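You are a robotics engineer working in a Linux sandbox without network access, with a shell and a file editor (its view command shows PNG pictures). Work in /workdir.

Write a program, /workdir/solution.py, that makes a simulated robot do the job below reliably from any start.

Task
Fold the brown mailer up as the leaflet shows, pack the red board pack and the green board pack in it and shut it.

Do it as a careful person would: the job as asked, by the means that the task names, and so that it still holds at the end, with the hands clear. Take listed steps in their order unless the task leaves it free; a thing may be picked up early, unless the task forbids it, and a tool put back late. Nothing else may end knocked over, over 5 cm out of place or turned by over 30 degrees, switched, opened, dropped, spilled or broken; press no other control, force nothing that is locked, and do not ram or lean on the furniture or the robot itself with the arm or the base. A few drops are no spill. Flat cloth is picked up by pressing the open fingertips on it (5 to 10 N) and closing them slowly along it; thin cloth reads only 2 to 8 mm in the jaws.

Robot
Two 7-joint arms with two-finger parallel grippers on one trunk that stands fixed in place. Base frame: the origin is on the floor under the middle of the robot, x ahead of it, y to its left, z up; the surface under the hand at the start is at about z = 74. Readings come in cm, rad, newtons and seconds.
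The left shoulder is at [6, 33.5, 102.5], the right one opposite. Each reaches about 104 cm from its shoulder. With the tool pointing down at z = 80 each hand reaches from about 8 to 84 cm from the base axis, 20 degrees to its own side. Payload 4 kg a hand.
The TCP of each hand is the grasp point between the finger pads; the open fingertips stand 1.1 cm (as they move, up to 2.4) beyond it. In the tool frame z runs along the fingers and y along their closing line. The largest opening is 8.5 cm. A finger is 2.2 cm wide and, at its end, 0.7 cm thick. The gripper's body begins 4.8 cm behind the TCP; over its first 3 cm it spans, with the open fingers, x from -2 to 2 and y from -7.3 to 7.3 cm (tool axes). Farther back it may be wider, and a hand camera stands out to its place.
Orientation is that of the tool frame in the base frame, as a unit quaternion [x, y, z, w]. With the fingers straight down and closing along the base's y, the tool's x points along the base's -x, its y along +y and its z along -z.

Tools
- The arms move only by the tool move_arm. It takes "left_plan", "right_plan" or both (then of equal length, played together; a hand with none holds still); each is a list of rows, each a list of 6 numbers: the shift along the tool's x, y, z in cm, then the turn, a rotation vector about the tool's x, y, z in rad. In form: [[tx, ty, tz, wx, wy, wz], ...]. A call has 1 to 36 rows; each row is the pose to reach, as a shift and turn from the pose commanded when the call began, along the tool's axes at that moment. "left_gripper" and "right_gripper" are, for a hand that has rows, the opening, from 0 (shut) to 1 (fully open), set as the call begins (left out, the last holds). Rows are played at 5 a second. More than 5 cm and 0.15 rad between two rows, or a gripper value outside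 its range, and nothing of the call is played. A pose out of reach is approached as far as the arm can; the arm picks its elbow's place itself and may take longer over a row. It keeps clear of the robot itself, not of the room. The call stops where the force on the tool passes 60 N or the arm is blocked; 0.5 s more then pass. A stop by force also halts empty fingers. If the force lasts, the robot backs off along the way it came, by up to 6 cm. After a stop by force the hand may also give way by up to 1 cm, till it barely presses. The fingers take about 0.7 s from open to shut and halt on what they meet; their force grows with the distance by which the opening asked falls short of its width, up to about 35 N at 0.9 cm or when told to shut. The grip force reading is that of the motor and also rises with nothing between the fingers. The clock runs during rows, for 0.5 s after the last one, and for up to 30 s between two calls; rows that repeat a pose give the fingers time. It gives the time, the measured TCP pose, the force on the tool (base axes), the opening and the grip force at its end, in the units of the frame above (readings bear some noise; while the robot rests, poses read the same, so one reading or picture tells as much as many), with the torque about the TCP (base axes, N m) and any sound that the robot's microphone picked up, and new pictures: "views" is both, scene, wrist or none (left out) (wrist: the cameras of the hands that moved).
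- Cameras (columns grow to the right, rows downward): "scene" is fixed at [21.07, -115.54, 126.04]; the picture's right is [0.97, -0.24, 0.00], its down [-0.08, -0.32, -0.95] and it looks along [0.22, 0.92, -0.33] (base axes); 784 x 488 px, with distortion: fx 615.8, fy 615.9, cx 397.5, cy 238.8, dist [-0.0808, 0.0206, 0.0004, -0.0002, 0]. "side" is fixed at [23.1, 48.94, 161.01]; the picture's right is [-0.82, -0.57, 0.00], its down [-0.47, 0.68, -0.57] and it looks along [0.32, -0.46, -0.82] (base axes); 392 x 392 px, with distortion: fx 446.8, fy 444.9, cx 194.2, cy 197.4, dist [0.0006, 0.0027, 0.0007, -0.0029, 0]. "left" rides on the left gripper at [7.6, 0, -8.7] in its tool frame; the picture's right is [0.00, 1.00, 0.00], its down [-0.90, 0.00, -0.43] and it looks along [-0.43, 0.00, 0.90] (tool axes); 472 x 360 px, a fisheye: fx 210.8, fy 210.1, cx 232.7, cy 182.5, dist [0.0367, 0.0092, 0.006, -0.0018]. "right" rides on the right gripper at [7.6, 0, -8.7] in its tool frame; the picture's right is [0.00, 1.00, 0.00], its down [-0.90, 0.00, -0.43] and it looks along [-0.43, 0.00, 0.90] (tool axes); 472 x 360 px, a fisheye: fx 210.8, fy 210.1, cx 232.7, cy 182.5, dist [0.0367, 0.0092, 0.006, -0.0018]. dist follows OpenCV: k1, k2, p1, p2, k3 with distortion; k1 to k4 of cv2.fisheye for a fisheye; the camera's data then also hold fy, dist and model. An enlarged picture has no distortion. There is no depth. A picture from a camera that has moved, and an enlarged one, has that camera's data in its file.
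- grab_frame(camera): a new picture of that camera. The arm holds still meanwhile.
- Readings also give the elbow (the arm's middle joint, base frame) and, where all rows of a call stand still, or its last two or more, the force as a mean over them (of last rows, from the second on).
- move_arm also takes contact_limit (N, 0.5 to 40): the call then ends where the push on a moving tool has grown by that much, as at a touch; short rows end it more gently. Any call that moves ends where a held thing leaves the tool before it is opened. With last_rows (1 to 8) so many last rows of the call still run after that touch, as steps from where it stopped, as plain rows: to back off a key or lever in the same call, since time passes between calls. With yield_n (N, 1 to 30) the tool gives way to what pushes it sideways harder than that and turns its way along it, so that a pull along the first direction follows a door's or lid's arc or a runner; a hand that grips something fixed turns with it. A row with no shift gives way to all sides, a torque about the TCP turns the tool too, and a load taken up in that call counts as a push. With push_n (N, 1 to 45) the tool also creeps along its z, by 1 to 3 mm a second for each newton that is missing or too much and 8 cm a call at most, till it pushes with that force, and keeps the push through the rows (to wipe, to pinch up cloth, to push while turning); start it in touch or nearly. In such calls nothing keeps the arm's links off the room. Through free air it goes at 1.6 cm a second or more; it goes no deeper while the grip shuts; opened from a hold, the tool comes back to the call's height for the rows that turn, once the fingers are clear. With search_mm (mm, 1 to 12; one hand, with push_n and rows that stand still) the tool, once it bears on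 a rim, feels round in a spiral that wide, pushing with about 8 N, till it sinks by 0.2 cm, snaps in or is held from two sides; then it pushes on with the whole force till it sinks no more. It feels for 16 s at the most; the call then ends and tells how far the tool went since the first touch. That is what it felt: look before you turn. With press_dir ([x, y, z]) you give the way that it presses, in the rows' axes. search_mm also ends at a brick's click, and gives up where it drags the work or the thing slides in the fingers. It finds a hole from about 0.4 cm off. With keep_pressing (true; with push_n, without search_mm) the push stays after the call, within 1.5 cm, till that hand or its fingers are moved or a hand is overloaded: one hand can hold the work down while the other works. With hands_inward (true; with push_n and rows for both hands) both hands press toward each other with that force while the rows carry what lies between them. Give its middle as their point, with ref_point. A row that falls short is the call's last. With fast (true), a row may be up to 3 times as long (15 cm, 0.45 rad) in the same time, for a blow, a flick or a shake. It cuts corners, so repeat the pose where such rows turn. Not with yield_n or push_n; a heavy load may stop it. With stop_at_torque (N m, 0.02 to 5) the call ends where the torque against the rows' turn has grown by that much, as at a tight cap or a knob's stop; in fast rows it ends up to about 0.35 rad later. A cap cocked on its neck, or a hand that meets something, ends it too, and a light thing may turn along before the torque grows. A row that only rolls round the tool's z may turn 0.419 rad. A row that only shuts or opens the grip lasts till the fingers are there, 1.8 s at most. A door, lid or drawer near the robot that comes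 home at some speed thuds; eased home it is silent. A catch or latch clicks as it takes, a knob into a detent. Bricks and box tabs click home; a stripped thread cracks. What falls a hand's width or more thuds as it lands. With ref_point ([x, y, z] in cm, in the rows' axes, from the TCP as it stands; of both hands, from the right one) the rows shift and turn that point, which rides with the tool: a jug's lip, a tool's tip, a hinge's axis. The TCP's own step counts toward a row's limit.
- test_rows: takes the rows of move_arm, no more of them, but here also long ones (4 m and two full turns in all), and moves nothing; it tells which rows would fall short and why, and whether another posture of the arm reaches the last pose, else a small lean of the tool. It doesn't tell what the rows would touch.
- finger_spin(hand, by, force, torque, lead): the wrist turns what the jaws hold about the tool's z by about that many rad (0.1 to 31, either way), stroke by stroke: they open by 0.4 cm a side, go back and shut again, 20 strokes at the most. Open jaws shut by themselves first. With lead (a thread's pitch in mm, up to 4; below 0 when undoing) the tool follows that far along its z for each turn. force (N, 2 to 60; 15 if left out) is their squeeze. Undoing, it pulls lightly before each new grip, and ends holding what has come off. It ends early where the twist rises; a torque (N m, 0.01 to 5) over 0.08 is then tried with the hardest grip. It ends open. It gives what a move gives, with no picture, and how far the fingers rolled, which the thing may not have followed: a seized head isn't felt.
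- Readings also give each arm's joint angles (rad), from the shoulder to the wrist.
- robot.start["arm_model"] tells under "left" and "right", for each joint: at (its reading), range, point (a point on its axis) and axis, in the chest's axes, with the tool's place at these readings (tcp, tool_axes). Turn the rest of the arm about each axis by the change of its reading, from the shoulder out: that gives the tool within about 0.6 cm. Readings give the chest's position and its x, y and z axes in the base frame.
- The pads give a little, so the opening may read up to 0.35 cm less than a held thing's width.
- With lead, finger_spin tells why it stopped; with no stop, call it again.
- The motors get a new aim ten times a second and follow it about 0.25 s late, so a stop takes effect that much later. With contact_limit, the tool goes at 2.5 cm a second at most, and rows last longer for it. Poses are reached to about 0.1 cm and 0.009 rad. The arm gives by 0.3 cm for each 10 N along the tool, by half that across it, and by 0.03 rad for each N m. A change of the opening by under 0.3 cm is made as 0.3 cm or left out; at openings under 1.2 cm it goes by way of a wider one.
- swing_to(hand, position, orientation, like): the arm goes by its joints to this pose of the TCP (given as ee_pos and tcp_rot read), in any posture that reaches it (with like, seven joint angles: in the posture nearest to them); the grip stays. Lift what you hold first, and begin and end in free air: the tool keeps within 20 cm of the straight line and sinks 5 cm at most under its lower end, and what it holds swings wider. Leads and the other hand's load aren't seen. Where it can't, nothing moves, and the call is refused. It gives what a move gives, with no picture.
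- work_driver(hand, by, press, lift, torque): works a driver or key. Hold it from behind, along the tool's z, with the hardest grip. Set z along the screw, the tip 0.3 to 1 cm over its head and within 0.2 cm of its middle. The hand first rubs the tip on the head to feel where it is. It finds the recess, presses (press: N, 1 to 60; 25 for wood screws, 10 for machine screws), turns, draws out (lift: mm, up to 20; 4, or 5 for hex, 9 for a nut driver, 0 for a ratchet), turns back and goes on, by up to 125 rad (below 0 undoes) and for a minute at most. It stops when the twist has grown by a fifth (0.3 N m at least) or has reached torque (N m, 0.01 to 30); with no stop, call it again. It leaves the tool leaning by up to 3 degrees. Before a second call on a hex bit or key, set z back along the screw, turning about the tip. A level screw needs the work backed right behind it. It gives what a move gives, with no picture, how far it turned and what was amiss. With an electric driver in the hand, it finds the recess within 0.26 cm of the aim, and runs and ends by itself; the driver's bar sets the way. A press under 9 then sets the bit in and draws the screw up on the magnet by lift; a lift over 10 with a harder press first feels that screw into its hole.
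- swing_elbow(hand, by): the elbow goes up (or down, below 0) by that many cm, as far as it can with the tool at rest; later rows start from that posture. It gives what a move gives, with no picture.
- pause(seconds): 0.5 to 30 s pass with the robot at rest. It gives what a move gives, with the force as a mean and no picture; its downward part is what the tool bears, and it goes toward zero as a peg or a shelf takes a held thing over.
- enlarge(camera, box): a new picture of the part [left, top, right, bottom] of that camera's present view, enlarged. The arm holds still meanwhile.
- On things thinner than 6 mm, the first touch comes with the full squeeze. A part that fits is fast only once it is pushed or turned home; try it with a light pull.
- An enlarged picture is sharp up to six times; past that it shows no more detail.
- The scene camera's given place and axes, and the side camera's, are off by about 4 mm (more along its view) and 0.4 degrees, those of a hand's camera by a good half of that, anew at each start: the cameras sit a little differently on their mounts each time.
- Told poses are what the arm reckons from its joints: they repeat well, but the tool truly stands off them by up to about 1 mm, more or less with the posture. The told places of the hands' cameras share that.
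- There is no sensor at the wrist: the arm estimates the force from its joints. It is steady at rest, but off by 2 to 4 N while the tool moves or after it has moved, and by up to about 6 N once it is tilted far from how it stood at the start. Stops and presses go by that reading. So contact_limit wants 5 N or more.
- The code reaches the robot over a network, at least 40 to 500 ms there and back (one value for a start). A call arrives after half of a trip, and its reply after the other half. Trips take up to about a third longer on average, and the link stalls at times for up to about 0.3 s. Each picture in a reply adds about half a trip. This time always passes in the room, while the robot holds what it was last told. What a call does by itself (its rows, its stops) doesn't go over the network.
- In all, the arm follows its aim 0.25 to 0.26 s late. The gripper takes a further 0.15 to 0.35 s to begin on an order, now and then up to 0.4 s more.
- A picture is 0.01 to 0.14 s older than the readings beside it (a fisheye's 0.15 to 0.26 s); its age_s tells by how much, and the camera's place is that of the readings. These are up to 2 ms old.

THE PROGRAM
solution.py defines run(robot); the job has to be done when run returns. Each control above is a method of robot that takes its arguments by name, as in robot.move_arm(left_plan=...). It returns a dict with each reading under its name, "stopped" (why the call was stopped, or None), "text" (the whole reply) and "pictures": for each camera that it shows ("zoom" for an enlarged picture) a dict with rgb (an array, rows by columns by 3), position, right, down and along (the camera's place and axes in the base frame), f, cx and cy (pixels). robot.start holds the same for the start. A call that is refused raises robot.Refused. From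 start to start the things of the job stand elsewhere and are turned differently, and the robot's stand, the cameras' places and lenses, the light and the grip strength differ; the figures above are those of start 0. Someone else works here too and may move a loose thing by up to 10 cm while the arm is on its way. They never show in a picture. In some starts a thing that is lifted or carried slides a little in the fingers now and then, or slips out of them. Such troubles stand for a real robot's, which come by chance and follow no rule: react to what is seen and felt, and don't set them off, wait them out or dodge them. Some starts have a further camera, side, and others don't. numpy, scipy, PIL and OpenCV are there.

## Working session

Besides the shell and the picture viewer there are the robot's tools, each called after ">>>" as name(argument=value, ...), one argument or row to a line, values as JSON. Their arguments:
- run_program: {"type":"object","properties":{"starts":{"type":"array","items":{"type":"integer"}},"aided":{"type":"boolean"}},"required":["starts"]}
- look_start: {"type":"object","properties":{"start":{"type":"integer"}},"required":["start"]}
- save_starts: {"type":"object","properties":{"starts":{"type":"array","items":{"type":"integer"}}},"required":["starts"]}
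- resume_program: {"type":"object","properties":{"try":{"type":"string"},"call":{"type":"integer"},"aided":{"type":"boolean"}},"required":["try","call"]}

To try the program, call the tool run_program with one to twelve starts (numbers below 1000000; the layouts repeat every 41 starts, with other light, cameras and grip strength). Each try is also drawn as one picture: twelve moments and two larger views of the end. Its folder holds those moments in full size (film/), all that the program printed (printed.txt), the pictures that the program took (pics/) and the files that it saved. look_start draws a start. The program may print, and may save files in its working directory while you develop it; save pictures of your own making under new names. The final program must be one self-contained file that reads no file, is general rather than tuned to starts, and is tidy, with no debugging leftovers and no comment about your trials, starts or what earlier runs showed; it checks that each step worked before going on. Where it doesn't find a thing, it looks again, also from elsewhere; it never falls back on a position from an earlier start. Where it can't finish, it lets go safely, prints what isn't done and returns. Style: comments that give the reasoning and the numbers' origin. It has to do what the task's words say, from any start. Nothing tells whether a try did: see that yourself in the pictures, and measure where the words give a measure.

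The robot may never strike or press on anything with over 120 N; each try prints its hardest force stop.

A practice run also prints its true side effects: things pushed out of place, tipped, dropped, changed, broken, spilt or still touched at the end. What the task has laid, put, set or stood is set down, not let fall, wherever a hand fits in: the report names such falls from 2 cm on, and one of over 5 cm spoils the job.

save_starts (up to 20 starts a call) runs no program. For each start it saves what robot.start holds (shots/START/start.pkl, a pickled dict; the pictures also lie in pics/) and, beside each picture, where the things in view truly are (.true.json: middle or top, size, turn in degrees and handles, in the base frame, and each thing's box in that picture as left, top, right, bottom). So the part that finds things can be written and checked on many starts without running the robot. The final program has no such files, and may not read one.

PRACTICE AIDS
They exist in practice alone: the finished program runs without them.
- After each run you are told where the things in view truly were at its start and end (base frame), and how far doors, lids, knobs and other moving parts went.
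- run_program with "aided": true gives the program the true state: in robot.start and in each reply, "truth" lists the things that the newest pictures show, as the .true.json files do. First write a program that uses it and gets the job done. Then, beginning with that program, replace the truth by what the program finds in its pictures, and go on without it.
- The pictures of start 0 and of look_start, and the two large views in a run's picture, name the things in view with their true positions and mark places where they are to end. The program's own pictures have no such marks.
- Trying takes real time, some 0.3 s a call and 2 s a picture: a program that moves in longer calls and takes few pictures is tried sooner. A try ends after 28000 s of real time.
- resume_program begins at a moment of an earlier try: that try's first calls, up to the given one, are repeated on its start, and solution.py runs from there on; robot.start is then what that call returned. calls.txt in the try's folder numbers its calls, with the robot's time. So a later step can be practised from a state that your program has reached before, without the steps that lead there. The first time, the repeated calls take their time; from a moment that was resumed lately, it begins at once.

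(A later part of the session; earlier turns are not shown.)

```bash
cd /workdir && cat src/job.py | sed -n 520,840p
```

```text
    def take(self, colour, hand, grasp):
        """Grips the pack and lifts it just off the table."""
        pack = self.bench.packs[colour]
        width = PACK[int(grasp[0] % 180 == 0)]
        self.travel({hand: pack_pose(pack, grasp, 4.5)}, 8, grip={hand: min(width + 2.5, FULL_OPEN)})
        # Someone may move the pack while the hand comes down. The first picture corrects the aim; the
        # second, from just above it, shows that it is still there.
        pack = self.look_again(colour, hand, 2)
        self.go(hand, pack_pose(pack, grasp, 2.5), step=1.5, hold=2)
        pack = self.look_again(colour, hand, 0.7)
        self.go(hand, pack_pose(pack, grasp), step=0.5, contact_limit=12)
        self.go(hand, pack_pose(pack, grasp), grip=width - 1, hold=3)
        if abs(self.arms.opening(hand) - width) > 0.4:
            raise Trouble(f'the {colour} pack is not between the fingers')
        self.bench.astray.add(colour)
        # It is drawn away from the leaflet before the hand turns it.
        drawn = Frame([min(pack.origin[0], self.bench.foot - 7), *pack.origin[1:]], pack.yaw)
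        self.carry(hand, pack_pose(pack, grasp, 1.2), pack_pose(drawn, grasp, 1.2))

    def look_again(self, colour, hand, within):
        """The pack's frame by a picture from this hand, if it lies `within` of where it was last seen."""
        was = self.bench.packs[colour]
        found = self.bench.find_pack([self.bench.view(hand)], colour)
        pack = self.bench.packs[colour]
        if not found or np.linalg.norm(pack.origin - was.origin) > within or abs(pack.yaw - was.yaw) > 15:
            raise Trouble(f'the {colour} pack is not where it was')
        return pack

    def check_grip(self, hand):
        """The fingers are asked for 1 cm less than the pack's width; they get there only if it is gone."""
        if self.arms.opening(hand) < self.arms.grip[hand] + 0.4:
            raise Trouble('a pack has slipped from the fingers')

    def lower(self, hand, *poses):
        """Lowers a pack gently, and no farther than till it touches: it may have slid in the fingers."""
        self.arms.move({hand: poses}, step=0.45, carrying=True, contact_limit=12)
        self.check_grip(hand)

    def carry(self, hand, *poses):
        """If the way is cut short, the pack is lowered onto what is under it, so that it is not let fall."""
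        why = self.arms.move({hand: poses}, step=2.5, carrying=True)
        if why:
            self.go(hand, self.arms.pose[hand], grip=self.arms.grip[hand], hold=2)
        self.check_grip(hand)
        if why:
            self.lower(hand, raised(self.arms.pose[hand], TABLE + TIP - self.arms.pose[hand][0][2]))
            raise Trouble(why)

    def set_down(self, colour, hand, place, grasp):
        """Lets the pack go once it is down. If it touches higher than it can have slid, it has met something
        else, and is kept."""
        goal = pack_pose(place, grasp)
        self.lower(hand, raised(goal, min(2.5, self.arms.pose[hand][0][2] - goal[0][2])), goal)
        if self.arms.pose[hand][0][2] > goal[0][2] + 1.7:
            return False
        self.go(hand, self.arms.pose[hand], grip=self.arms.grip[hand] + 1.6, hold=2)
        self.go(hand, raised(goal, 2.5), step=1.5)
        self.bench.packs[colour] = place
        self.bench.astray.discard(colour)
        return True

    def stroke(self, hand, poses, gap):
        """Moves a fallen pack that lies too near a wall for a finger to get behind it. The fingertips feel
        for its top at the first pose, press on it with some 3 N and draw it along through the others."""
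        self.travel({hand: raised(poses[0], 3.5)}, 9, grip={hand: gap})
        self.arms.move({hand: [raised(poses[0], -1)]}, step=0.25, contact_limit=6)
        touch = self.arms.pose[hand][0][2] - poses[0][0][2]
        self.go(hand, *[raised(pose, touch - 0.15) for pose in poses], step=0.35)

    def lay_flat(self, colour):
        """Draws a tipped pack's upper edge away from the nearer side wall till the pack lies down."""
        pack = self.bench.packs[colour]
        hand, (spin, _), _ = self.choose_grasp(colour, PACKING_GRASPS)
        points = np.vstack(pack_shape(self.bench.rolls[colour]))
        ridge = points[points[:, 2] > points[:, 2].max() - 0.5].mean(axis=0)
        away = max((1, -1), key=lambda x: abs(abs(self.box.local(pack.at([x, 0, 0]))[0]) - 8.6))
        self.stroke(hand, [pack.pose(ridge + [away * x, 0, z], 10 * heading(spin), spin)
                           for x, z in ((0, 0), (2, -0.05), (4.5, -1))], 0.6)

    def move_aside(self, colour):
        """Sets the pack on the nearest place that is clear of the work, well on the mat, clear of the
        leaflet, in easy reach on its hand's side and a hand's width from the other pack."""
        bench = self.bench
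        hand, grasp, _ = self.choose_grasp(colour, ALL_GRASPS)
        pack = bench.packs[colour]
        other = next(frame for name, frame in bench.packs.items() if name != colour)
        x, y = GRID[..., 0], GRID[..., 1]

        def distance(point):
            return np.linalg.norm(GRID - point[:2], axis=2)

        margin = np.min([bench.work_area() - 6, ndimage.distance_transform_edt(bench.free) * CELL - 5,
                         bench.foot - 9 - x, x - 32, 59 - distance(shoulder(hand)), SIDE[hand] * y,
                         distance(other.origin) - 14], axis=0)
        score = np.minimum(margin, 0.5) - 0.02 * distance(pack.origin)
        place = on_table([*GRID.reshape(-1, 2)[score.argmax()], pack.yaw])
        self.take(colour, hand, grasp)
        self.carry(hand, pack_pose(place, grasp, 1.2))
        if not self.set_down(colour, hand, place, grasp):
            raise Trouble(f'the {colour} pack does not reach the table')

    def pack(self, colour):
        """The packs lie side by side with their length along v, and a finger's room between them. A pack
        travels low, rises beside the box, and crosses the wall with 2 cm to spare in case it has slid."""
        bench = self.bench
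        hand, grasp, _ = self.choose_grasp(colour, PACKING_GRASPS)
        s = SIDE[hand]
        goal = 3.3 * s
        for other in PACKS:
            if other != colour and bench.inside(other):
                taken = self.box.local(bench.packs[other].origin)[0]
                goal = -np.sign(taken) * np.clip(6.6 - abs(taken), 3.3, 4.2)

        def spot(u, v):
            return self.box.sub([u, v, CARD], -90 - grasp[0])

        def over(u, v, lift):
            return pack_pose(spot(u, v), grasp, lift)

        way = [over(16 * s, -2.5, 1.2), over(14 * s, -2.5, 6.8), over(goal, -1.9, 6.8), over(goal, -0.9, 4.8)]
        if bench.inside(colour):
            u, v, _ = self.box.local(bench.packs[colour].origin)
            self.stroke(hand, [over(u, v, PACK[2]), over(goal, -0.2, PACK[2])], 1.5)
        else:
            self.take(colour, hand, grasp)
            self.carry(hand, *(way[2:] if bench.on_walls(colour) else way))
            if not self.set_down(colour, hand, spot(goal, -0.2), grasp):
                # It is put down beside the box, to be gripped afresh.
                self.carry(hand, *way[::-1])
                self.set_down(colour, hand, spot(16 * s, -2.5), grasp)
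                raise Trouble(f'the {colour} pack does not reach the bottom of the box')
        self.go(hand, over(goal, -1.5, 5.5), over(4 * s, -5, 9), step=2.5)


# ------------------------------------------------------------------------------------------------- the job

TRIES = 5
SIDE_NAME = {1: 'right', -1: 'left'}
# What it is called, what does it, what tells that it is done, the creases' angles that it should leave,
# and the pack that it moves.
Step = namedtuple('Step', 'what act done angles pack', defaults=(None, {}, None))


class Job(Skills):
    """Takes the steps in their order, looks after each, and repeats what has not taken."""

    def __init__(self, robot):
        super().__init__(Arms(robot), Bench(robot))
        self.turning, self.folding, self.packing = (
            skill(self.arms, self.bench) for skill in (Turning, Folding, Packing))
        self.failures = Trouble, robot.Refused
        self.tries, self.clicks = Counter(), Counter()

    def settle(self, leeway):
        """Working low can leave a wrist flipped or an elbow out, which costs reach. An arm whose joints have
        strayed by more than `leeway` swings back to its usual posture, in short stretches if need be."""
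        arms = self.arms
        for hand in sorted(HANDS, key=lambda h: SIDE[h] * arms.pose[h][0][1]):
            if abs(arms.joints(hand) - POSTURE)[:6].max() > leeway:
                arms.move({hand: [at_least(arms.pose[hand], 32)]})
                if not arms.swing(hand, POSTURE):
                    for joints in np.linspace(arms.joints(hand), POSTURE, 7)[1:]:
                        arms.swing(hand, joints)

    def view_from(self, poses):
        self.travel(poses, 22, grip=dict.fromkeys(HANDS, FULL_OPEN))
        return [self.bench.view(hand) for hand in HANDS]

    def survey(self):
        self.settle(0)
        views = [view for poses in LOOKOUTS for view in self.view_from(poses)]
        if not self.bench.find_blank(views):
            raise Trouble('the flat mailer is not found')
        self.bench.map_table(views)
        for colour in PACKS:
            if not self.bench.find_pack(views, colour):
                raise Trouble(f'the {colour} pack is not found')
        self.travel({hand: rest(hand) for hand in HANDS}, 20)

    def look(self, step):
        """Measures the mailer and the packs after a step. Both cameras look back at the mailer from beyond
        its front, where the lid hides least; what they do not find is sought from the lookouts."""
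        bench = self.bench
        x, y = min(self.box.origin[0] + 5, 60), self.box.origin[1] / 2

        def way_out(pose, s):
            aside = [np.clip(pose[0][0], 32, 60), y + 23 * s, 22]
            return [at_least(pose, 11), TABLETOP.pose(aside, [0, 0], 30 * s)]

        def found(thing):
            return bench.find_pack(views, thing) if thing in PACKS else bench.find_box(views, step.angles)

        self.arms.move({hand: way_out(self.arms.pose[hand], s) for hand, s in SIDE.items()})
        self.settle(50)
        views = self.view_from({hand: TABLETOP.pose([x, y + 8.6 * s, 23], 15 * heading(55 * s), 55 * s)
                                for hand, s in SIDE.items()})
        missing = [thing for thing in ('mailer', step.pack) if thing and not found(thing)]
        # The packs that are not in hand show only at the pictures' rims, which is enough to see them moved.
        for colour in PACKS:
            if colour != step.pack:
                bench.find_pack(views, colour, unless_within=2)
        for poses in LOOKOUTS:
            if missing:
                views += self.view_from(poses)
                missing = [thing for thing in missing if not found(thing)]
        self.travel({hand: rest(hand) for hand in HANDS}, 20)
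        if missing:
            raise Trouble('the mailer or a pack is not found again')

    def retreat(self):
        """Lets go of whatever is held or pressed, the holder last, and draws both hands out the way that
        they point."""
        arms = self.arms
        arms.sync()
        for hand in sorted(HANDS, key=lambda h: h == arms.holder):
            if arms.pose[hand][0][2] < TABLE + 22:
                arms.move({hand: [arms.pose[hand]]}, grip={hand: arms.opening(hand) + 0.8}, hold=2)
                arms.move({hand: [backed(arms.pose[hand], 5)]}, step=1.5)
                p, axes = raised(arms.pose[hand], 5)
                arms.move({hand: [(p, attitude([0, 0], lean_and_spin(axes, hand)[2]))]}, step=1.5)

    def trouble_with(self, act):
        """Does `act`. If it fails, the hands retreat, and what went wrong is returned."""
        try:
            act()
        except self.failures as trouble:
            self.retreat()
            return trouble
        return None

    def insist(self, look):
        for _ in range(3):
            trouble = self.trouble_with(look)
            if not trouble:
                return
        raise trouble

    def attempt(self, step):
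        """Tries a step once. Whether it runs through or not, the look afterward tells how things stand."""
        self.tries[step.what] += 1
        if self.tries[step.what] > TRIES:
            raise Trouble(f'{step.what} failed {TRIES} times')
        heard = self.arms.clicks
        self.trouble_with(step.act)
        self.clicks[step.what] += self.arms.clicks - heard
        self.insist(partial(self.look, step))

    def preparation(self):
        """What has to be seen to before the next step, if anything: the packs have to lie flat and out of
        the way, and the mailer at the workplace."""
        bench, packing = self.bench, self.packing
        for colour in PACKS:
            if bench.tipped(colour):
                return Step(f'laying the {colour} pack flat', partial(packing.lay_flat, colour), pack=colour)
            aside = Step(f'moving the {colour} pack aside', partial(packing.move_aside, colour), pack=colour)
            # At first a little more room is asked for, so that no pack needs moving amid the folding.
            if not packing.well_placed(colour, 0 if bench.front_is_up() or self.tries[aside.what] else 0.7):
                return aside
        if bench.at_workplace():
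            return None
        if bench.front_is_up():
            return Step('sliding the mailer back', self.turning.slide_back)
        return Step('turning the blank', self.turning.turn_blank)

    def fold(self, what, act, angles, tabs=0):
        """A fold is done when its creases are seen at their angles and its tabs have been heard to click.
        Two clicks may sound as one, so after a second squeeze the picture alone decides."""
        def done():
            return (all(self.bench.folds[crease] >= angle - SLACK for crease, angle in angles.items())
                    and (self.clicks[what] >= tabs or self.tries[what] >= 2))

        return Step(what, act, done, angles)

    def steps(self):
        """The leaflet's steps, with the packs going in before the last."""
        bench, folding = self.bench, self.folding
        yield self.fold('raising the front wall', folding.front_wall, {'front': 87})
        yield self.fold('raising the back wall', folding.back_wall, {'back': 87})
        for s in (-1, 1):
            yield self.fold(f'folding in the {SIDE_NAME[s]} ears', partial(folding.ears, s),
                            {('back ear', s): 90, ('front ear', s): 90})
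        for s in (1, -1):
            yield self.fold(f'locking the {SIDE_NAME[s]} wall', partial(folding.side_wall, s),
                            {('outer', s): 90, ('top', s): 90, ('inner', s): 90}, tabs=2)
        yield self.fold('folding the right wing', partial(folding.lid_flaps, 1), {('wing', 1): 90})
        yield self.fold('folding the left wing and the tuck flap', partial(folding.lid_flaps, -1),
                        {('wing', -1): 90, 'tuck': TUCK})
        # Both packs are checked once more, since the second may have pushed the first.
        for colour in PACKS * 2:
            yield Step(f'packing the {colour} pack', partial(self.packing.pack, colour),
                       partial(bench.packed, colour), pack=colour)
        # A lid whose flap is not tucked in springs far open, so one that stays level is shut.
        yield Step('shutting the lid', folding.shut, lambda: bench.folds['lid'] > 85, {'lid': 90, 'tuck': 90})

    def work(self):
        steps = list(self.steps())
        finished = {step.what: False for step in steps}
        try:
            self.insist(self.survey)
            for step in steps:
                finished[step.what] = False
                while not step.done():
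                    self.attempt(self.preparation() or step)
                finished[step.what] = True
        except self.failures as trouble:
            self.retreat()
            print(f'Stopped: {trouble}. Not done:', '; '.join(itertools.filterfalse(finished.get, finished)))
        else:
            print('The mailer is folded, holds both packs and is shut.')


def run(robot):
    Job(robot).work()
```

```bash
cd /workdir && cat src/see.py
```

```text
# ------------------------------------------------------------------------------------- the things' shapes

CARD = 0.16  # the card's thickness
WALL = 4.85  # the height of the finished side walls
PACKS = ('red', 'green')
PACK = np.array([5.0, 6.8, 2.1])  # a board pack's width, length and height


def outline(corners, spacing=0.5):
    """Evenly spaced points round a polygon."""
    corners = np.array(corners, float)
    return np.vstack([np.linspace(a, b, int(np.linalg.norm(b - a) / spacing) + 1, endpoint=False)
                      for a, b in zip(corners, np.roll(corners, -1, axis=0))])


def cut_panels():
    """The mailer's die cut, measured on the flat blank in (u, v). For each panel: the panel that it hangs
    on, a point of its crease, the crease's axis and the panel's outline."""
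    panels = {}

    def add(name, parent, crease, corners):
        crease = np.array([*crease, 0])
        panels[name] = parent, crease, unit(np.cross(crease, UP)), outline([(u, v, 0) for u, v in corners])

    for name, parent, v, half in (
            ('base', None, 1, [(8.84, -5.6), (8.84, 5.65)]),
            ('front', 'base', -5.6, [(8.6, -5.6), (8.6, -10.23), (1.05, -10.23), (0.7, -9.35)]),
            ('back', 'base', 5.65, [(8.6, 5.65), (8.6, 10.3)]),
            ('lid', 'back', 10.3, [(8, 10.3), (8, 21.32)]),
            ('tuck', 'lid', 21.32, [(7.6, 21.32), (7.6, 23.45), (7.33, 24.45), (6.6, 25.18), (5.6, 25.45)])):
        add(name, parent, (0, v), half + [(-a, b) for a, b in half[::-1]])
    ear = [(8.6, 5.85), (13.4, 5.9), (13.75, 6.3), (13.75, 8.55), (11.2, 9.95), (8.6, 10.1)]
    wing = [(8, 10.6), (9.4, 11.2), (10.7, 12.3), (11.6, 13.8), (11.9, 15.2), (11.9, 19.45), (8, 20.85)]
    for s in (1, -1):
        for name, parent, u, corners in (
                ('back ear', 'back', 8.6, ear),
                ('front ear', 'front', 8.6, [(a, -b) for a, b in ear]),
                ('outer', 'base', 8.84, [(8.84, -5.65), (13.53, -5.65), (13.53, 5.65), (8.84, 5.65)]),
                ('top', ('outer', s), 13.53, [(13.53, -5.65), (14.01, -5.35), (14.01, 5.35), (13.53, 5.65)]),
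                ('inner', ('top', s), 14.01, [(14.01, -5.35), (18.6, -5.05), (18.6, 5.05), (14.01, 5.35)]),
                ('wing', 'lid', 8, wing)):
            add((name, s), parent, (u * s, 0), [(a * s, b) for a, b in corners])
    return panels


PANELS = cut_panels()
EARS = list(itertools.product(('back ear', 'front ear'), (1, -1)))


def mailer_shape(folds):
    """The panels' outlines in the mailer's own frame, with the creases at these angles (0 if left out)."""
    hung, loops = {None: (np.eye(3), CARD / 2 * UP)}, []
    for name, (parent, crease, axis, points) in PANELS.items():
        axes, origin = hung[parent]
        bent = axes @ turn(axis, folds.get(name, 0))
        hung[name] = bent, origin + (axes - bent) @ crease
        loops.append(hung[name][1] + points @ bent.T)
    return loops


def pack_shape(roll=0, height=0, size=PACK):
    """The outlines of a pack's top and four sides, rolled about its length and resting at this height."""
    foot = np.array([(-1, -1, -1), (1, -1, -1), (1, 1, -1), (-1, 1, -1)]) * size / 2
    top = foot + size[2] * UP
    faces = [top] + [[foot[i - 1], foot[i], top[i], top[i - 1]] for i in range(4)]
    middle = height + (size[0] * abs(sin(roll)) + size[2] * abs(cos(roll))) / 2
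    return [outline(face, 0.3) @ turn([0, 1, 0], roll).T + middle * UP for face in faces]


def on_table(p):
    """The frame at x, y and yaw, the first three of p."""
    return Frame([p[0], p[1], TABLE], p[2])


def placed(loops, p):
    frame = on_table(p)
    return [frame.at(loop) for loop in loops]


# -------------------------------------------------------------------------------------------------- seeing

# Hues as log(R/G) and log(B/G), less those of the blue mat in the same picture, so that a camera's
# brightness and colour cast cancel. Where two are given, the hue ranges between them with the light.
HUES = {'mat': [(0, 0)], 'grey': [(0.27, -0.29)], 'card': [(0.44, -0.54), (0.62, -0.75)],
        'red': [(1.15, -0.2), (0.65, -0.23)], 'green': [(-0.22, -0.48), (0, -0.4)]}
GREY, DARK = 1, -1
# The map of the table covers all that the hands can reach.
CELL = 0.5
GRID = np.dstack(np.meshgrid(np.arange(10, 115, CELL), np.arange(-70, 70, CELL), indexing='ij'))


def layer(height):
    """The cells of the map as points at this height over the table."""
    return np.dstack([GRID, np.full(GRID.shape[:2], TABLE + height)])


def footprint(loops):
    """The cells of the map under these outlines."""
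    mask = np.zeros(GRID.shape[:2], np.uint8)
    for loop in loops:
        cv2.fillPoly(mask, [np.round((loop[:, :2] - GRID[0, 0]) / CELL).astype(np.int32)[:, ::-1]], 1)
    return mask


def project(cam, points):
    """The pixels of base-frame points, by OpenCV's lens models, and which of them lie in the picture."""
    d = np.asarray(points, float) - np.asarray(cam['position'])
    x, y, z = (d @ np.asarray(cam[axis]) for axis in ('right', 'down', 'along'))
    k = cam.get('dist')
    if cam.get('model') == 'fisheye' and k is not None:
        r = np.hypot(x, y) + 1e-9
        t = np.arctan2(r, z)
        s = t * (1 + k[0] * t**2 + k[1] * t**4 + k[2] * t**6 + k[3] * t**8) / r
        a, b, ok = x * s, y * s, t < 1.05
    else:
        a, b, ok = x / np.maximum(z, 1), y / np.maximum(z, 1), z > 1
        if k is not None and len(k) == 5:
            r2 = a * a + b * b
            ok = ok & (r2 < 1.0)
            g = 1 + k[0] * r2 + k[1] * r2**2 + k[4] * r2**3
            a, b = (a * g + 2 * k[2] * a * b + k[3] * (r2 + 2 * a * a),
                    b * g + k[2] * (r2 + 2 * b * b) + 2 * k[3] * a * b)
    px = np.stack([cam['cx'] + cam['f'] * a, cam['cy'] + cam.get('fy', cam['f']) * b], -1) - 0.5
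    h, w = cam['rgb'].shape[:2]
    return px, ok & (px[..., 0] > 0) & (px[..., 0] < w - 1) & (px[..., 1] > 0) & (px[..., 1] < h - 1)


def remounted(cam, error):
    """The camera shifted (cm) and turned (degrees) along its own axes."""
    axes = np.column_stack([cam['right'], cam['down'], cam['along']])
    right, down, along = (axes @ Rot.from_rotvec(np.radians(error[3:])).as_matrix()).T
    return dict(cam, position=cam['position'] + axes @ error[:3], right=right, down=down, along=along)


class View:
    """A hand camera's picture, with each pixel sorted by its hue."""

    def __init__(self, hand, cam):
        self.hand, self.cam = hand, cam
        self.rgb = cv2.GaussianBlur(cam['rgb'].astype(np.float32), (0, 0), 0.7) + 4
        hue = np.log(self.rgb[..., [0, 2]] / self.rgb[..., 1:2])
        light = self.rgb.max(axis=2)
        # The mat is the bluest thing in any view of the table.
        blue = np.where(light > 60, hue[..., 1] - hue[..., 0], -9)
        mat = np.median(np.dstack([hue, light])[blue > np.percentile(blue, 97) - 0.22], axis=0)
        off = np.stack([np.linalg.norm(hue[:, :, None] - mat[:2] - shades, axis=3).min(axis=2)
                        for shades in HUES.values()])
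        # The black grippers are a fifth as bright as the mat; white that is blown out has lost its hue.
        self.kind = np.where(light > 0.22 * mat[2], off.argmin(axis=0), DARK)
        self.kind[(self.kind == GREY) & (light < 0.6 * mat[2])] = DARK
        self.kind[self.rgb.min(axis=2) > 205] = GREY
        self.signs = {}

    def sign(self, colour):
        """+1 where that colour is, below 0 where the background is, and 0 where a hand or a pack may
        hide it."""
        if colour not in self.signs:
            values = np.array([-1, -0.5, -1, 0, 0, 0], np.float32)
            values[list(HUES).index(colour)] = 1
            sign = values[self.kind]
            if colour in PACKS:
                # A white label leaves only a rim of a pack's colour, so the rim's hull is filled in.
                rim = (sign > 0) & (cv2.blur((sign > 0).astype(np.float32), (5, 5)) > 0.18)
                count, group = cv2.connectedComponents(cv2.dilate(rim.astype(np.uint8), np.ones((15, 15))))
                for k in range(1, count):
                    cv2.fillConvexPoly(sign, cv2.convexHull(np.argwhere((rim & (group == k)).T)), 1)
            self.signs[colour] = sign
        return self.signs[colour]

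    def at(self, colour, points):
        """The sign at these base-frame points; 0 outside the picture."""
        px, ok = project(self.cam, points)
        px = np.where(ok[..., None], px, 0).round().astype(int)
        return np.where(ok, self.sign(colour)[px[..., 1], px[..., 0]], 0)

    def cover(self, loops, cam=None):
        """The pixels that these outlines (base frame) would fill."""
        mask = np.zeros(self.kind.shape, np.uint8)
        for loop in loops:
            sixteenths = np.clip(project(cam or self.cam, loop)[0] * 16, -1e5, 1e5)
            cv2.fillPoly(mask, [sixteenths.astype(np.int32)], 1, shift=4)
        return mask

    def edges(self, colour, loops, cam, reach):
        """Looks for the edge of that colour within `reach` pixels of the outlines' silhouette. Returns which
        points lie on the silhouette, their outward normals, how far off the edge is, and whether one is."""
        px, ok = project(cam, np.vstack(loops))
        parts = np.split(px, np.cumsum([len(loop) for loop in loops])[:-1])
        along = np.vstack([np.roll(p, -1, axis=0) - np.roll(p, 1, axis=0) for p in parts])
        normal = along[:, ::-1] * [1, -1] / (np.linalg.norm(along, axis=1, keepdims=True) + 1e-9)

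        def sample(image, steps):
            at = (px[:, None] + normal[:, None] * np.array(steps)[:, None]).astype(np.float32)
            return cv2.remap(image, at[..., 0], at[..., 1], cv2.INTER_LINEAR)

        filled = sample(self.cover(loops, cam), [-4, -1.7, 1.7, 4]).astype(int)
        way = filled[:, :2].sum(axis=1) - filled[:, 2:].sum(axis=1)
        unhidden = sample(abs(self.sign(colour)), [-3, 3]).min(axis=1) > 0.25
        which = np.flatnonzero(ok & unhidden & (abs(way) == 2))
        if not len(which):
            return which, normal[which], np.zeros(0), np.zeros(0, bool)
        px, normal = px[which], normal[which] * np.sign(way[which])[:, None]
        steps = np.arange(-reach - 3, reach + 4)
        sign, rgb = sample(self.sign(colour), steps), sample(self.rgb, steps)
        # Three pixels inside less three outside: 6 for a clean edge on the mat, 4.5 against grey.
        contrast = sign[:, :-6] + sign[:, 1:-5] + sign[:, 2:-4] - sign[:, 4:-2] - sign[:, 5:-1] - sign[:, 6:]
        best = (contrast - 0.08 * abs(steps[3:-3])).argmax(axis=1)
        # The mix of the colours on its two sides places the edge to a fraction of a pixel.
        row = np.arange(len(px))
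        near = rgb[row[:, None], best[:, None] + np.arange(7)]
        span = near[:, :1] - near[:, 6:]
        share = np.clip(((near - near[:, 6:]) * span).sum(axis=2) / ((span**2).sum(axis=2) + 1), 0, 1)
        return which, normal, steps[best] + share.sum(axis=1) - 0.5, contrast[row, best] > 3.6


def search(views, colour, loops, yaws, within):
    """The x, y and yaw on the table at which that colour covers these outlines best in all the views.
    The shape is cut into layers of 2 cm, and each is slid over the views as they map onto its height."""
    inner = np.vstack([loop.mean(axis=0) + t * (loop - loop.mean(axis=0)) for loop in loops
                       for t in np.linspace(0.05, 0.98, 16)])
    level = 2 * np.round(inner[:, 2] / 2)
    maps = {}
    for z in np.unique(level):
        signs = np.array([view.at(colour, layer(z)) for view in views])
        bare = np.any([view.at('mat', layer(z)) > 0 for view in views], axis=0)
        mean = signs.sum(axis=0) / np.maximum((signs != 0).sum(axis=0), 1.5)
        # Card may hide the thing from some views, but where even one sees the mat, nothing is.
        maps[z] = (mean + 0.4 * (signs > 0).any(axis=0) - bare).astype(np.float32)
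    half = int(np.linalg.norm(inner[:, :2], axis=1).max() / CELL) + 2
    best = -np.inf, None
    for yaw in yaws:
        cells = np.round(inner[:, :2] @ turn(UP, yaw)[:2, :2].T / CELL).astype(int) + half
        score, count = 0, 0
        for z in maps:
            stencil = np.zeros((2 * half + 1,) * 2, np.float32)
            stencil[tuple(cells[level == z].T)] = 1
            score, count = score + cv2.filter2D(maps[z], -1, stencil), count + stencil.sum()
        score = np.where(within, cv2.GaussianBlur(score / count, (0, 0), 1), -9)
        if score.max() > best[0]:
            best = score.max(), np.array([*GRID.reshape(-1, 2)[score.argmax()], yaw])
    return best[1]


def fit(views, colour, outlines, start, leeway, camera=lambda p, view: view.cam, reaches=(10, 8, 6, 4, 3, 3)):
    """Adjusts the numbers p, which lie about `leeway` from `start`, till outlines(p) lie on the edges in the
    views: least squares that discount stray edges, sought ever nearer. Returns p and the fit's quality,
    the share of the silhouette that has an edge within two pixels."""
    start, leeway = np.array(start, float), np.array(leeway, float)
    # Blur swells or shrinks a whole silhouette by some 0.3 pixels, which is one more unknown.
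    p, swell = start.copy(), 0.0
    for reach in reaches:
        loops = outlines(p)
        nudged = [p] + list(p + 0.01 * np.diag(leeway))
        points = [np.vstack(outlines(q)) for q in nudged]
        slopes, misses, seen = [], [], []
        for view in views:
            which, normal, miss, found = view.edges(colour, loops, camera(p, view), reach)
            out = np.array([(project(camera(q, view), moved[which])[0] * normal).sum(axis=1)
                            for q, moved in zip(nudged, points)])
            slopes.append(np.column_stack([(out[1:] - out[0]).T / 0.01, np.full(len(which), 0.3)]))
            misses.append(miss - swell)
            seen.append(found)
        slopes, misses, seen = np.vstack(slopes), np.hstack(misses), np.hstack(seen)
        step = np.zeros(len(p) + 1)
        strayed = np.append((p - start) / leeway, swell / 0.3)
        for _ in range(4):
            weight = 0.3 * seen / (1 + ((misses - slopes @ step) / (0.05 * reach**2 + 0.2))**2)
            step = np.linalg.solve((slopes.T * weight) @ slopes + np.eye(len(step)),
                                   slopes.T @ (weight * misses) - strayed)
        p, swell = p + step[:-1] * leeway, swell + 0.3 * step[-1]
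    return p, (seen & (abs(misses - slopes @ step) < 2)).sum() / max(len(seen), 30)


def match_mailer(views, start, folds):
    """From this guess on, the mailer's place and crease angles that suit the views, led by their quality."""
    p = fit(views, 'card', partial(placed, mailer_shape(folds)), start, [2, 2, 6], reaches=(16, 12, 8, 5))[0]
    folds = dict(folds)
    creases = [name for name in PANELS if name != 'base' and name not in EARS]

    def overlap(change):
        name, angle = change
        loops = placed(mailer_shape({**folds, name: angle}), p)
        pixels = sum((view.cover(loops) * view.sign('card')).sum() for view in views)
        return pixels - 1.5 * abs(angle - folds[name])

    def outlines(q):
        return placed(mailer_shape({**folds, **dict(zip(creases, q[3:]))}), q)

    # A panel far from its guess is beyond the edges' reach, so each crease is first tried at all angles.
    for _ in range(5):
        name, angle = max(itertools.product(creases, range(0, 101, 15)), key=overlap)
        if overlap((name, angle)) < overlap((name, folds[name])) + 20:
            break
        folds[name] = angle
    leeway = [1, 1, 3] + [1 if abs(folds[name]) < 5 else 4 for name in creases]
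    p, quality = fit(views, 'card', outlines, [*p, *map(folds.get, creases)], leeway, reaches=(8, 6, 4, 3, 3))
    folds.update(zip(creases, p[3:]))
    for ear in EARS:
        if folds[PANELS[ear][0]] > 60 and folds['outer', ear[1]] < 60:
            across = next(view for view in views if SIDE[view.hand] != ear[1])
            folds[ear] = ear_angle(across, p, folds, ear)
    return quality, on_table(p), folds


def ear_angle(view, p, folds, ear):
    """An ear stands in front of other card, so it shows only by its shade: upright card gets less than
    two thirds of the light of card that lies flat."""
    def cover(names, angle):
        loops = dict(zip(PANELS, placed(mailer_shape({**folds, ear: angle}), p)))
        return (view.cover([loops[name] for name in names]) > 0) & (view.sign('card') > 0)

    light = view.rgb[..., 0] / np.percentile(view.rgb[cover(PANELS, 0), 0], 90)
    shade = np.clip(0.68 - light, -0.15, 0.15) * ~cover(('front', 'back', 'lid', ('wing', ear[1])), 0)
    return max(range(-12, 101, 4), key=lambda angle: shade[cover([ear], angle)].sum())


def match_pack(views, colour, within, roll, height):
    """The place and roll of a pack that lies level (roll 0) at this height, or is tipped up (90), led by
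    their quality. A tipped pack may lean on a wall, so its roll is left free."""
    def outlines(p, size=PACK):
        return placed(pack_shape(p[3] if roll else 0, height, size), p)

    x, y, yaw = search(views, colour, pack_shape(roll, height), range(0, 180, 15), within)
    p, quality = max((fit(views, colour, outlines, [x, y, yaw + off, roll], [2, 2, 15, 20])
                      for off in (0, 45, 90, 135)), key=lambda found: found[1])
    # One corner would fit in several ways, so some view has to show the whole top.
    whole = any((view.at(colour, outlines(p, PACK * [0.8, 0.8, 1])[0]) != 0).mean() > 0.8 for view in views)
    return quality * whole, on_table(p).sub(height * UP, 0), p[3]


# ----------------------------------------------------------------------------------- the table as it stands

PIVOT = np.array([0, 5.5, 0])  # the middle of the flat blank, about which it is turned


class Bench:
    """What the pictures have shown of the table and the things on it."""

    def __init__(self, robot):
        self.robot = robot
        self.mounts = {hand: np.zeros(6) for hand in HANDS}
        self.box, self.folds = None, dict.fromkeys(PANELS, 0.0)
        self.packs, self.rolls = {}, dict.fromkeys(PACKS, 0)
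        self.astray = set()  # the packs that have been taken up and not set down
        self.doubted = None  # the mailer's place when a single picture last spoke against it
        self.free = self.heights = None  # maps of the mat, and of how high things stand round it
        self.edge = self.foot = None  # the x of the table's near edge and of the leaflet's foot

    def view(self, hand):
        return View(hand, remounted(self.robot.grab_frame(camera=hand)['pictures'][hand], self.mounts[hand]))

    def find_blank(self, views):
        """Finds the flat blank. Seen from several sides, its known outline also tells how the cameras sit
        on their mounts, which is some 0.25 cm and 0.25 degrees off what they report."""
        def camera(p, view):
            return remounted(view.cam, p[3:].reshape(2, 6)[HANDS.index(view.hand)])

        flat = mailer_shape({})
        rough = search(views, 'card', flat, range(0, 360, 4), True)
        p, quality = fit(views, 'card', partial(placed, flat), [*rough] + [0] * 12, [2, 2, 10] + [0.25] * 12,
                         camera)
        if quality < 0.75:
            return False
        self.box = on_table(p)
        self.mounts = {hand: self.mounts[hand] + error for hand, error in zip(HANDS, p[3:].reshape(2, 6))}
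        return True

    def map_table(self, views):
        """The free table is the stretch of mat on which the blank lies, with the packs' holes filled in."""
        blank = footprint([self.box.at(loop) for loop in mailer_shape({})])
        bare = np.any([view.at('mat', layer(0)) > 0 for view in views], axis=0)
        mat = cv2.morphologyEx(bare.astype(np.uint8), cv2.MORPH_OPEN, np.ones((5, 5)))
        parts = cv2.connectedComponents(cv2.morphologyEx(mat | blank, cv2.MORPH_CLOSE, np.ones((5, 5))))[1]
        table = (parts == np.median(parts[blank > 0])).astype(np.uint8)
        self.free = cv2.morphologyEx(table, cv2.MORPH_CLOSE, np.ones((21, 21)), borderValue=0) > 0
        x = GRID[:, :1, 0]
        self.edge = np.percentile(np.where(table & mat, x, 99).min(axis=0)[table.any(axis=0)], 40)
        far = np.where(~self.free & (x > self.edge + 15), x, 999).min(axis=0)
        spanned = ndimage.binary_erosion(far > self.edge + 25, iterations=4)
        self.foot = np.percentile(far[spanned], 5)
        # The leaflet leans back from its foot, rising 1.4 cm per cm to 27 cm. Whatever lies beside the mat
        # is given 10 cm.
        off = ndimage.distance_transform_edt(~self.free) * CELL
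        beside = np.clip(1.4 * (off - 2), 0, 10) * (x > self.edge)
        self.heights = np.where(spanned, np.clip(1.4 * (x - far), 0, 27), beside)

    def find_box(self, views, hoped):
        """Measures the mailer, starting both from the folds hoped for and from the folds as they were.
        If neither fits near its last place, the whole table is searched."""
        guesses = [{**self.folds, **hoped}, self.folds] if hoped else [self.folds]
        found = [match_mailer(views, [*self.box.origin[:2], self.box.yaw], folds) for folds in guesses]
        if max(match[0] for match in found) < 0.75:
            for folds in guesses:
                rough = search(views, 'card', mailer_shape(folds), range(0, 360, 5), self.free)
                found.append(match_mailer(views, rough, folds))
        # An inner wall adds nothing to the silhouette, so a near tie goes to the first guess.
        quality, box, folds = max(found, key=lambda match: match[0] + 0.03 * (match is found[0]))
        if quality > 0.65:
            self.box = box
            self.folds.update(folds)
        return quality > 0.65

    def box_has_moved(self, hand):
        """A quick check by one picture. It is left out where a full look has just overruled it."""
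        doubted, self.doubted = self.doubted, None
        if doubted and np.linalg.norm(doubted.origin - self.box.origin) < 1:
            return False
        was = [*self.box.origin[:2], self.box.yaw]
        p, quality = fit([self.view(hand)], 'card', partial(placed, mailer_shape(self.folds)), was, [1, 1, 3],
                         reaches=(12, 8, 5, 4))
        # One degree moves the flaps' ends by about 0.25 cm.
        if quality < 0.35 or np.linalg.norm((p - was) * [1, 1, 0.25]) > 1.6:
            self.doubted = self.box
        return self.doubted is not None

    def find_pack(self, views, colour, unless_within=0.0):
        """Finds a pack, and notes its place unless that is so near the one already known. One that has
        slipped from the fingers may also have come to rest on the box's walls or on its own edge."""
        anywhere = ndimage.binary_dilation(self.free, iterations=6)
        lies = [(0, 0), (0, WALL), (90, 0)] if colour in self.astray else [(0, 0)]
        # With its free roll a tipped pack fits more easily, so it has to fit clearly better.
        quality, pack, roll = max((match_pack(views, colour, anywhere, *lie) for lie in lies),
                                  key=lambda match: match[0] - 0.1 * bool(match[2]))
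        was = self.packs.get(colour, TABLETOP)
        if quality > 0.55 and np.linalg.norm(pack.origin - was.origin) >= unless_within:
            # A pack looks the same after half a turn; its yaw is counted on from the last one.
            self.packs[colour] = Frame(pack.origin, wrap(2 * pack.yaw, 2 * was.yaw) / 2)
            self.rolls[colour] = roll
        return quality > 0.55

    def obstacles(self, taken=None):
        """The tops of what stands round the mat, of the raised card and of the packs not to be taken."""
        tops = [layer(self.heights)[::3, ::3].reshape(-1, 3), *map(self.box.at, mailer_shape(self.folds))]
        tops += [pack.at(pack_shape()[0]) for colour, pack in self.packs.items() if colour != taken]
        tops = np.vstack(tops)
        return tops[tops[:, 2] > TABLE + 0.8]

    def front_is_up(self):
        return self.folds['front'] > 60

    def flap_is_up(self, s):
        """Whether the end of that side's flap is off the table by enough (1.2 cm) to get a finger under."""
        return self.folds['top', s] + self.folds['inner', s] > 16

    def workplace(self):
        """The least and the most that the base's middle may lie ahead. The arms reach all the folds between
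        46 and 55 cm. The base has to lie 3 cm in from the table's edge, the lid's end (v = 25.45) has to
        overhang it so that a finger gets under, and the hand at the front flap must clear the leaflet."""
        near = max(46, self.edge + 8.6)
        return near, max(near + 1.6, min(55.3, self.edge + 23.7, self.foot - 17))

    def at_workplace(self):
        """Folding nudges the mailer a little, so once it has begun, somewhat more is allowed."""
        x, y, _ = self.box.origin
        near, far = self.workplace()
        slack = self.front_is_up()
        return (near - 0.3 * slack < x < far + 0.5 * slack and abs(y) < 2.5 + slack
                and abs(wrap(self.box.yaw - 90)) < 4 + 3 * slack)

    def way_to_workplace(self):
        """The mailer's frames as it is drawn clear of the leaflet, slid to the middle and turned. While a
        side flap points at the robot, it keeps so far in that the flap's creases stay on the table."""
        box = self.box
        swing = wrap(90 - box.yaw)
        yaws = box.yaw + np.linspace(0, swing, int(abs(swing) / 7) + 2)
        near, far = self.workplace()
        ahead = np.clip(50, near + 0.9, far - 0.9) - PIVOT[1]
        spots = [[max(ahead, self.edge + 4 + 11 * abs(cos(yaw))), 0, TABLE] for yaw in yaws]
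        first = box.at(PIVOT)
        drawn = [min(first[0], spots[0][0]), first[1], TABLE]
        slide = [*np.linspace(first, drawn, 5)[:-1], *np.linspace(drawn, spots[0], 7)[:-1]]
        stops = [(spot, box.yaw) for spot in slide] + list(zip(spots, yaws))
        return [Frame(spot, yaw).sub(-PIVOT, 0) for spot, yaw in stops]

    def work_area(self):
        """The distance of each cell from where the mailer will pass, and from the lanes beside it in which
        the hands will work low on its flaps."""
        def lane(length):
            return [(0, -4, 0), (length, -4, 0), (length, 3, 0), (0, 3, 0)]

        frames = [self.box] if self.at_workplace() else self.way_to_workplace()
        moving = mailer_shape(self.folds) + ([] if self.front_is_up() else [lane(22), lane(-22)])
        loops = [frame.at(loop) for frame in frames for loop in moving]
        loops += [frames[-1].at(lane(27 * s)) for s in (1, -1) if self.folds['outer', s] < 80]
        return ndimage.distance_transform_edt(1 - footprint(loops)) * CELL

    def tipped(self, colour):
        return abs(sin(self.rolls[colour])) > sin(30)

    def on_walls(self, colour):
        return self.packs[colour].origin[2] > TABLE + WALL / 2

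    def inside(self, colour):
        """Whether the pack's middle lies between the walls."""
        middle = self.box.local(self.packs[colour].origin)
        return self.front_is_up() and (abs(middle) < [8.8, 5.6, WALL / 2]).all()

    def packed(self, colour):
        """Whether the pack lies flat in the box, leaves the other one its half, and keeps 0.6 cm or more
        from where the wings (u = 8) and the tuck flap (v = -5.3) come down."""
        top = self.box.local(self.packs[colour].at(pack_shape()[0]))
        aside = abs(top[:, 0].mean()) > 2.3 or all(map(self.inside, PACKS))
        return aside and not self.tipped(colour) and (abs(top - [0, 0.4, 0]) < [7.4, 5.1, WALL]).all()
```

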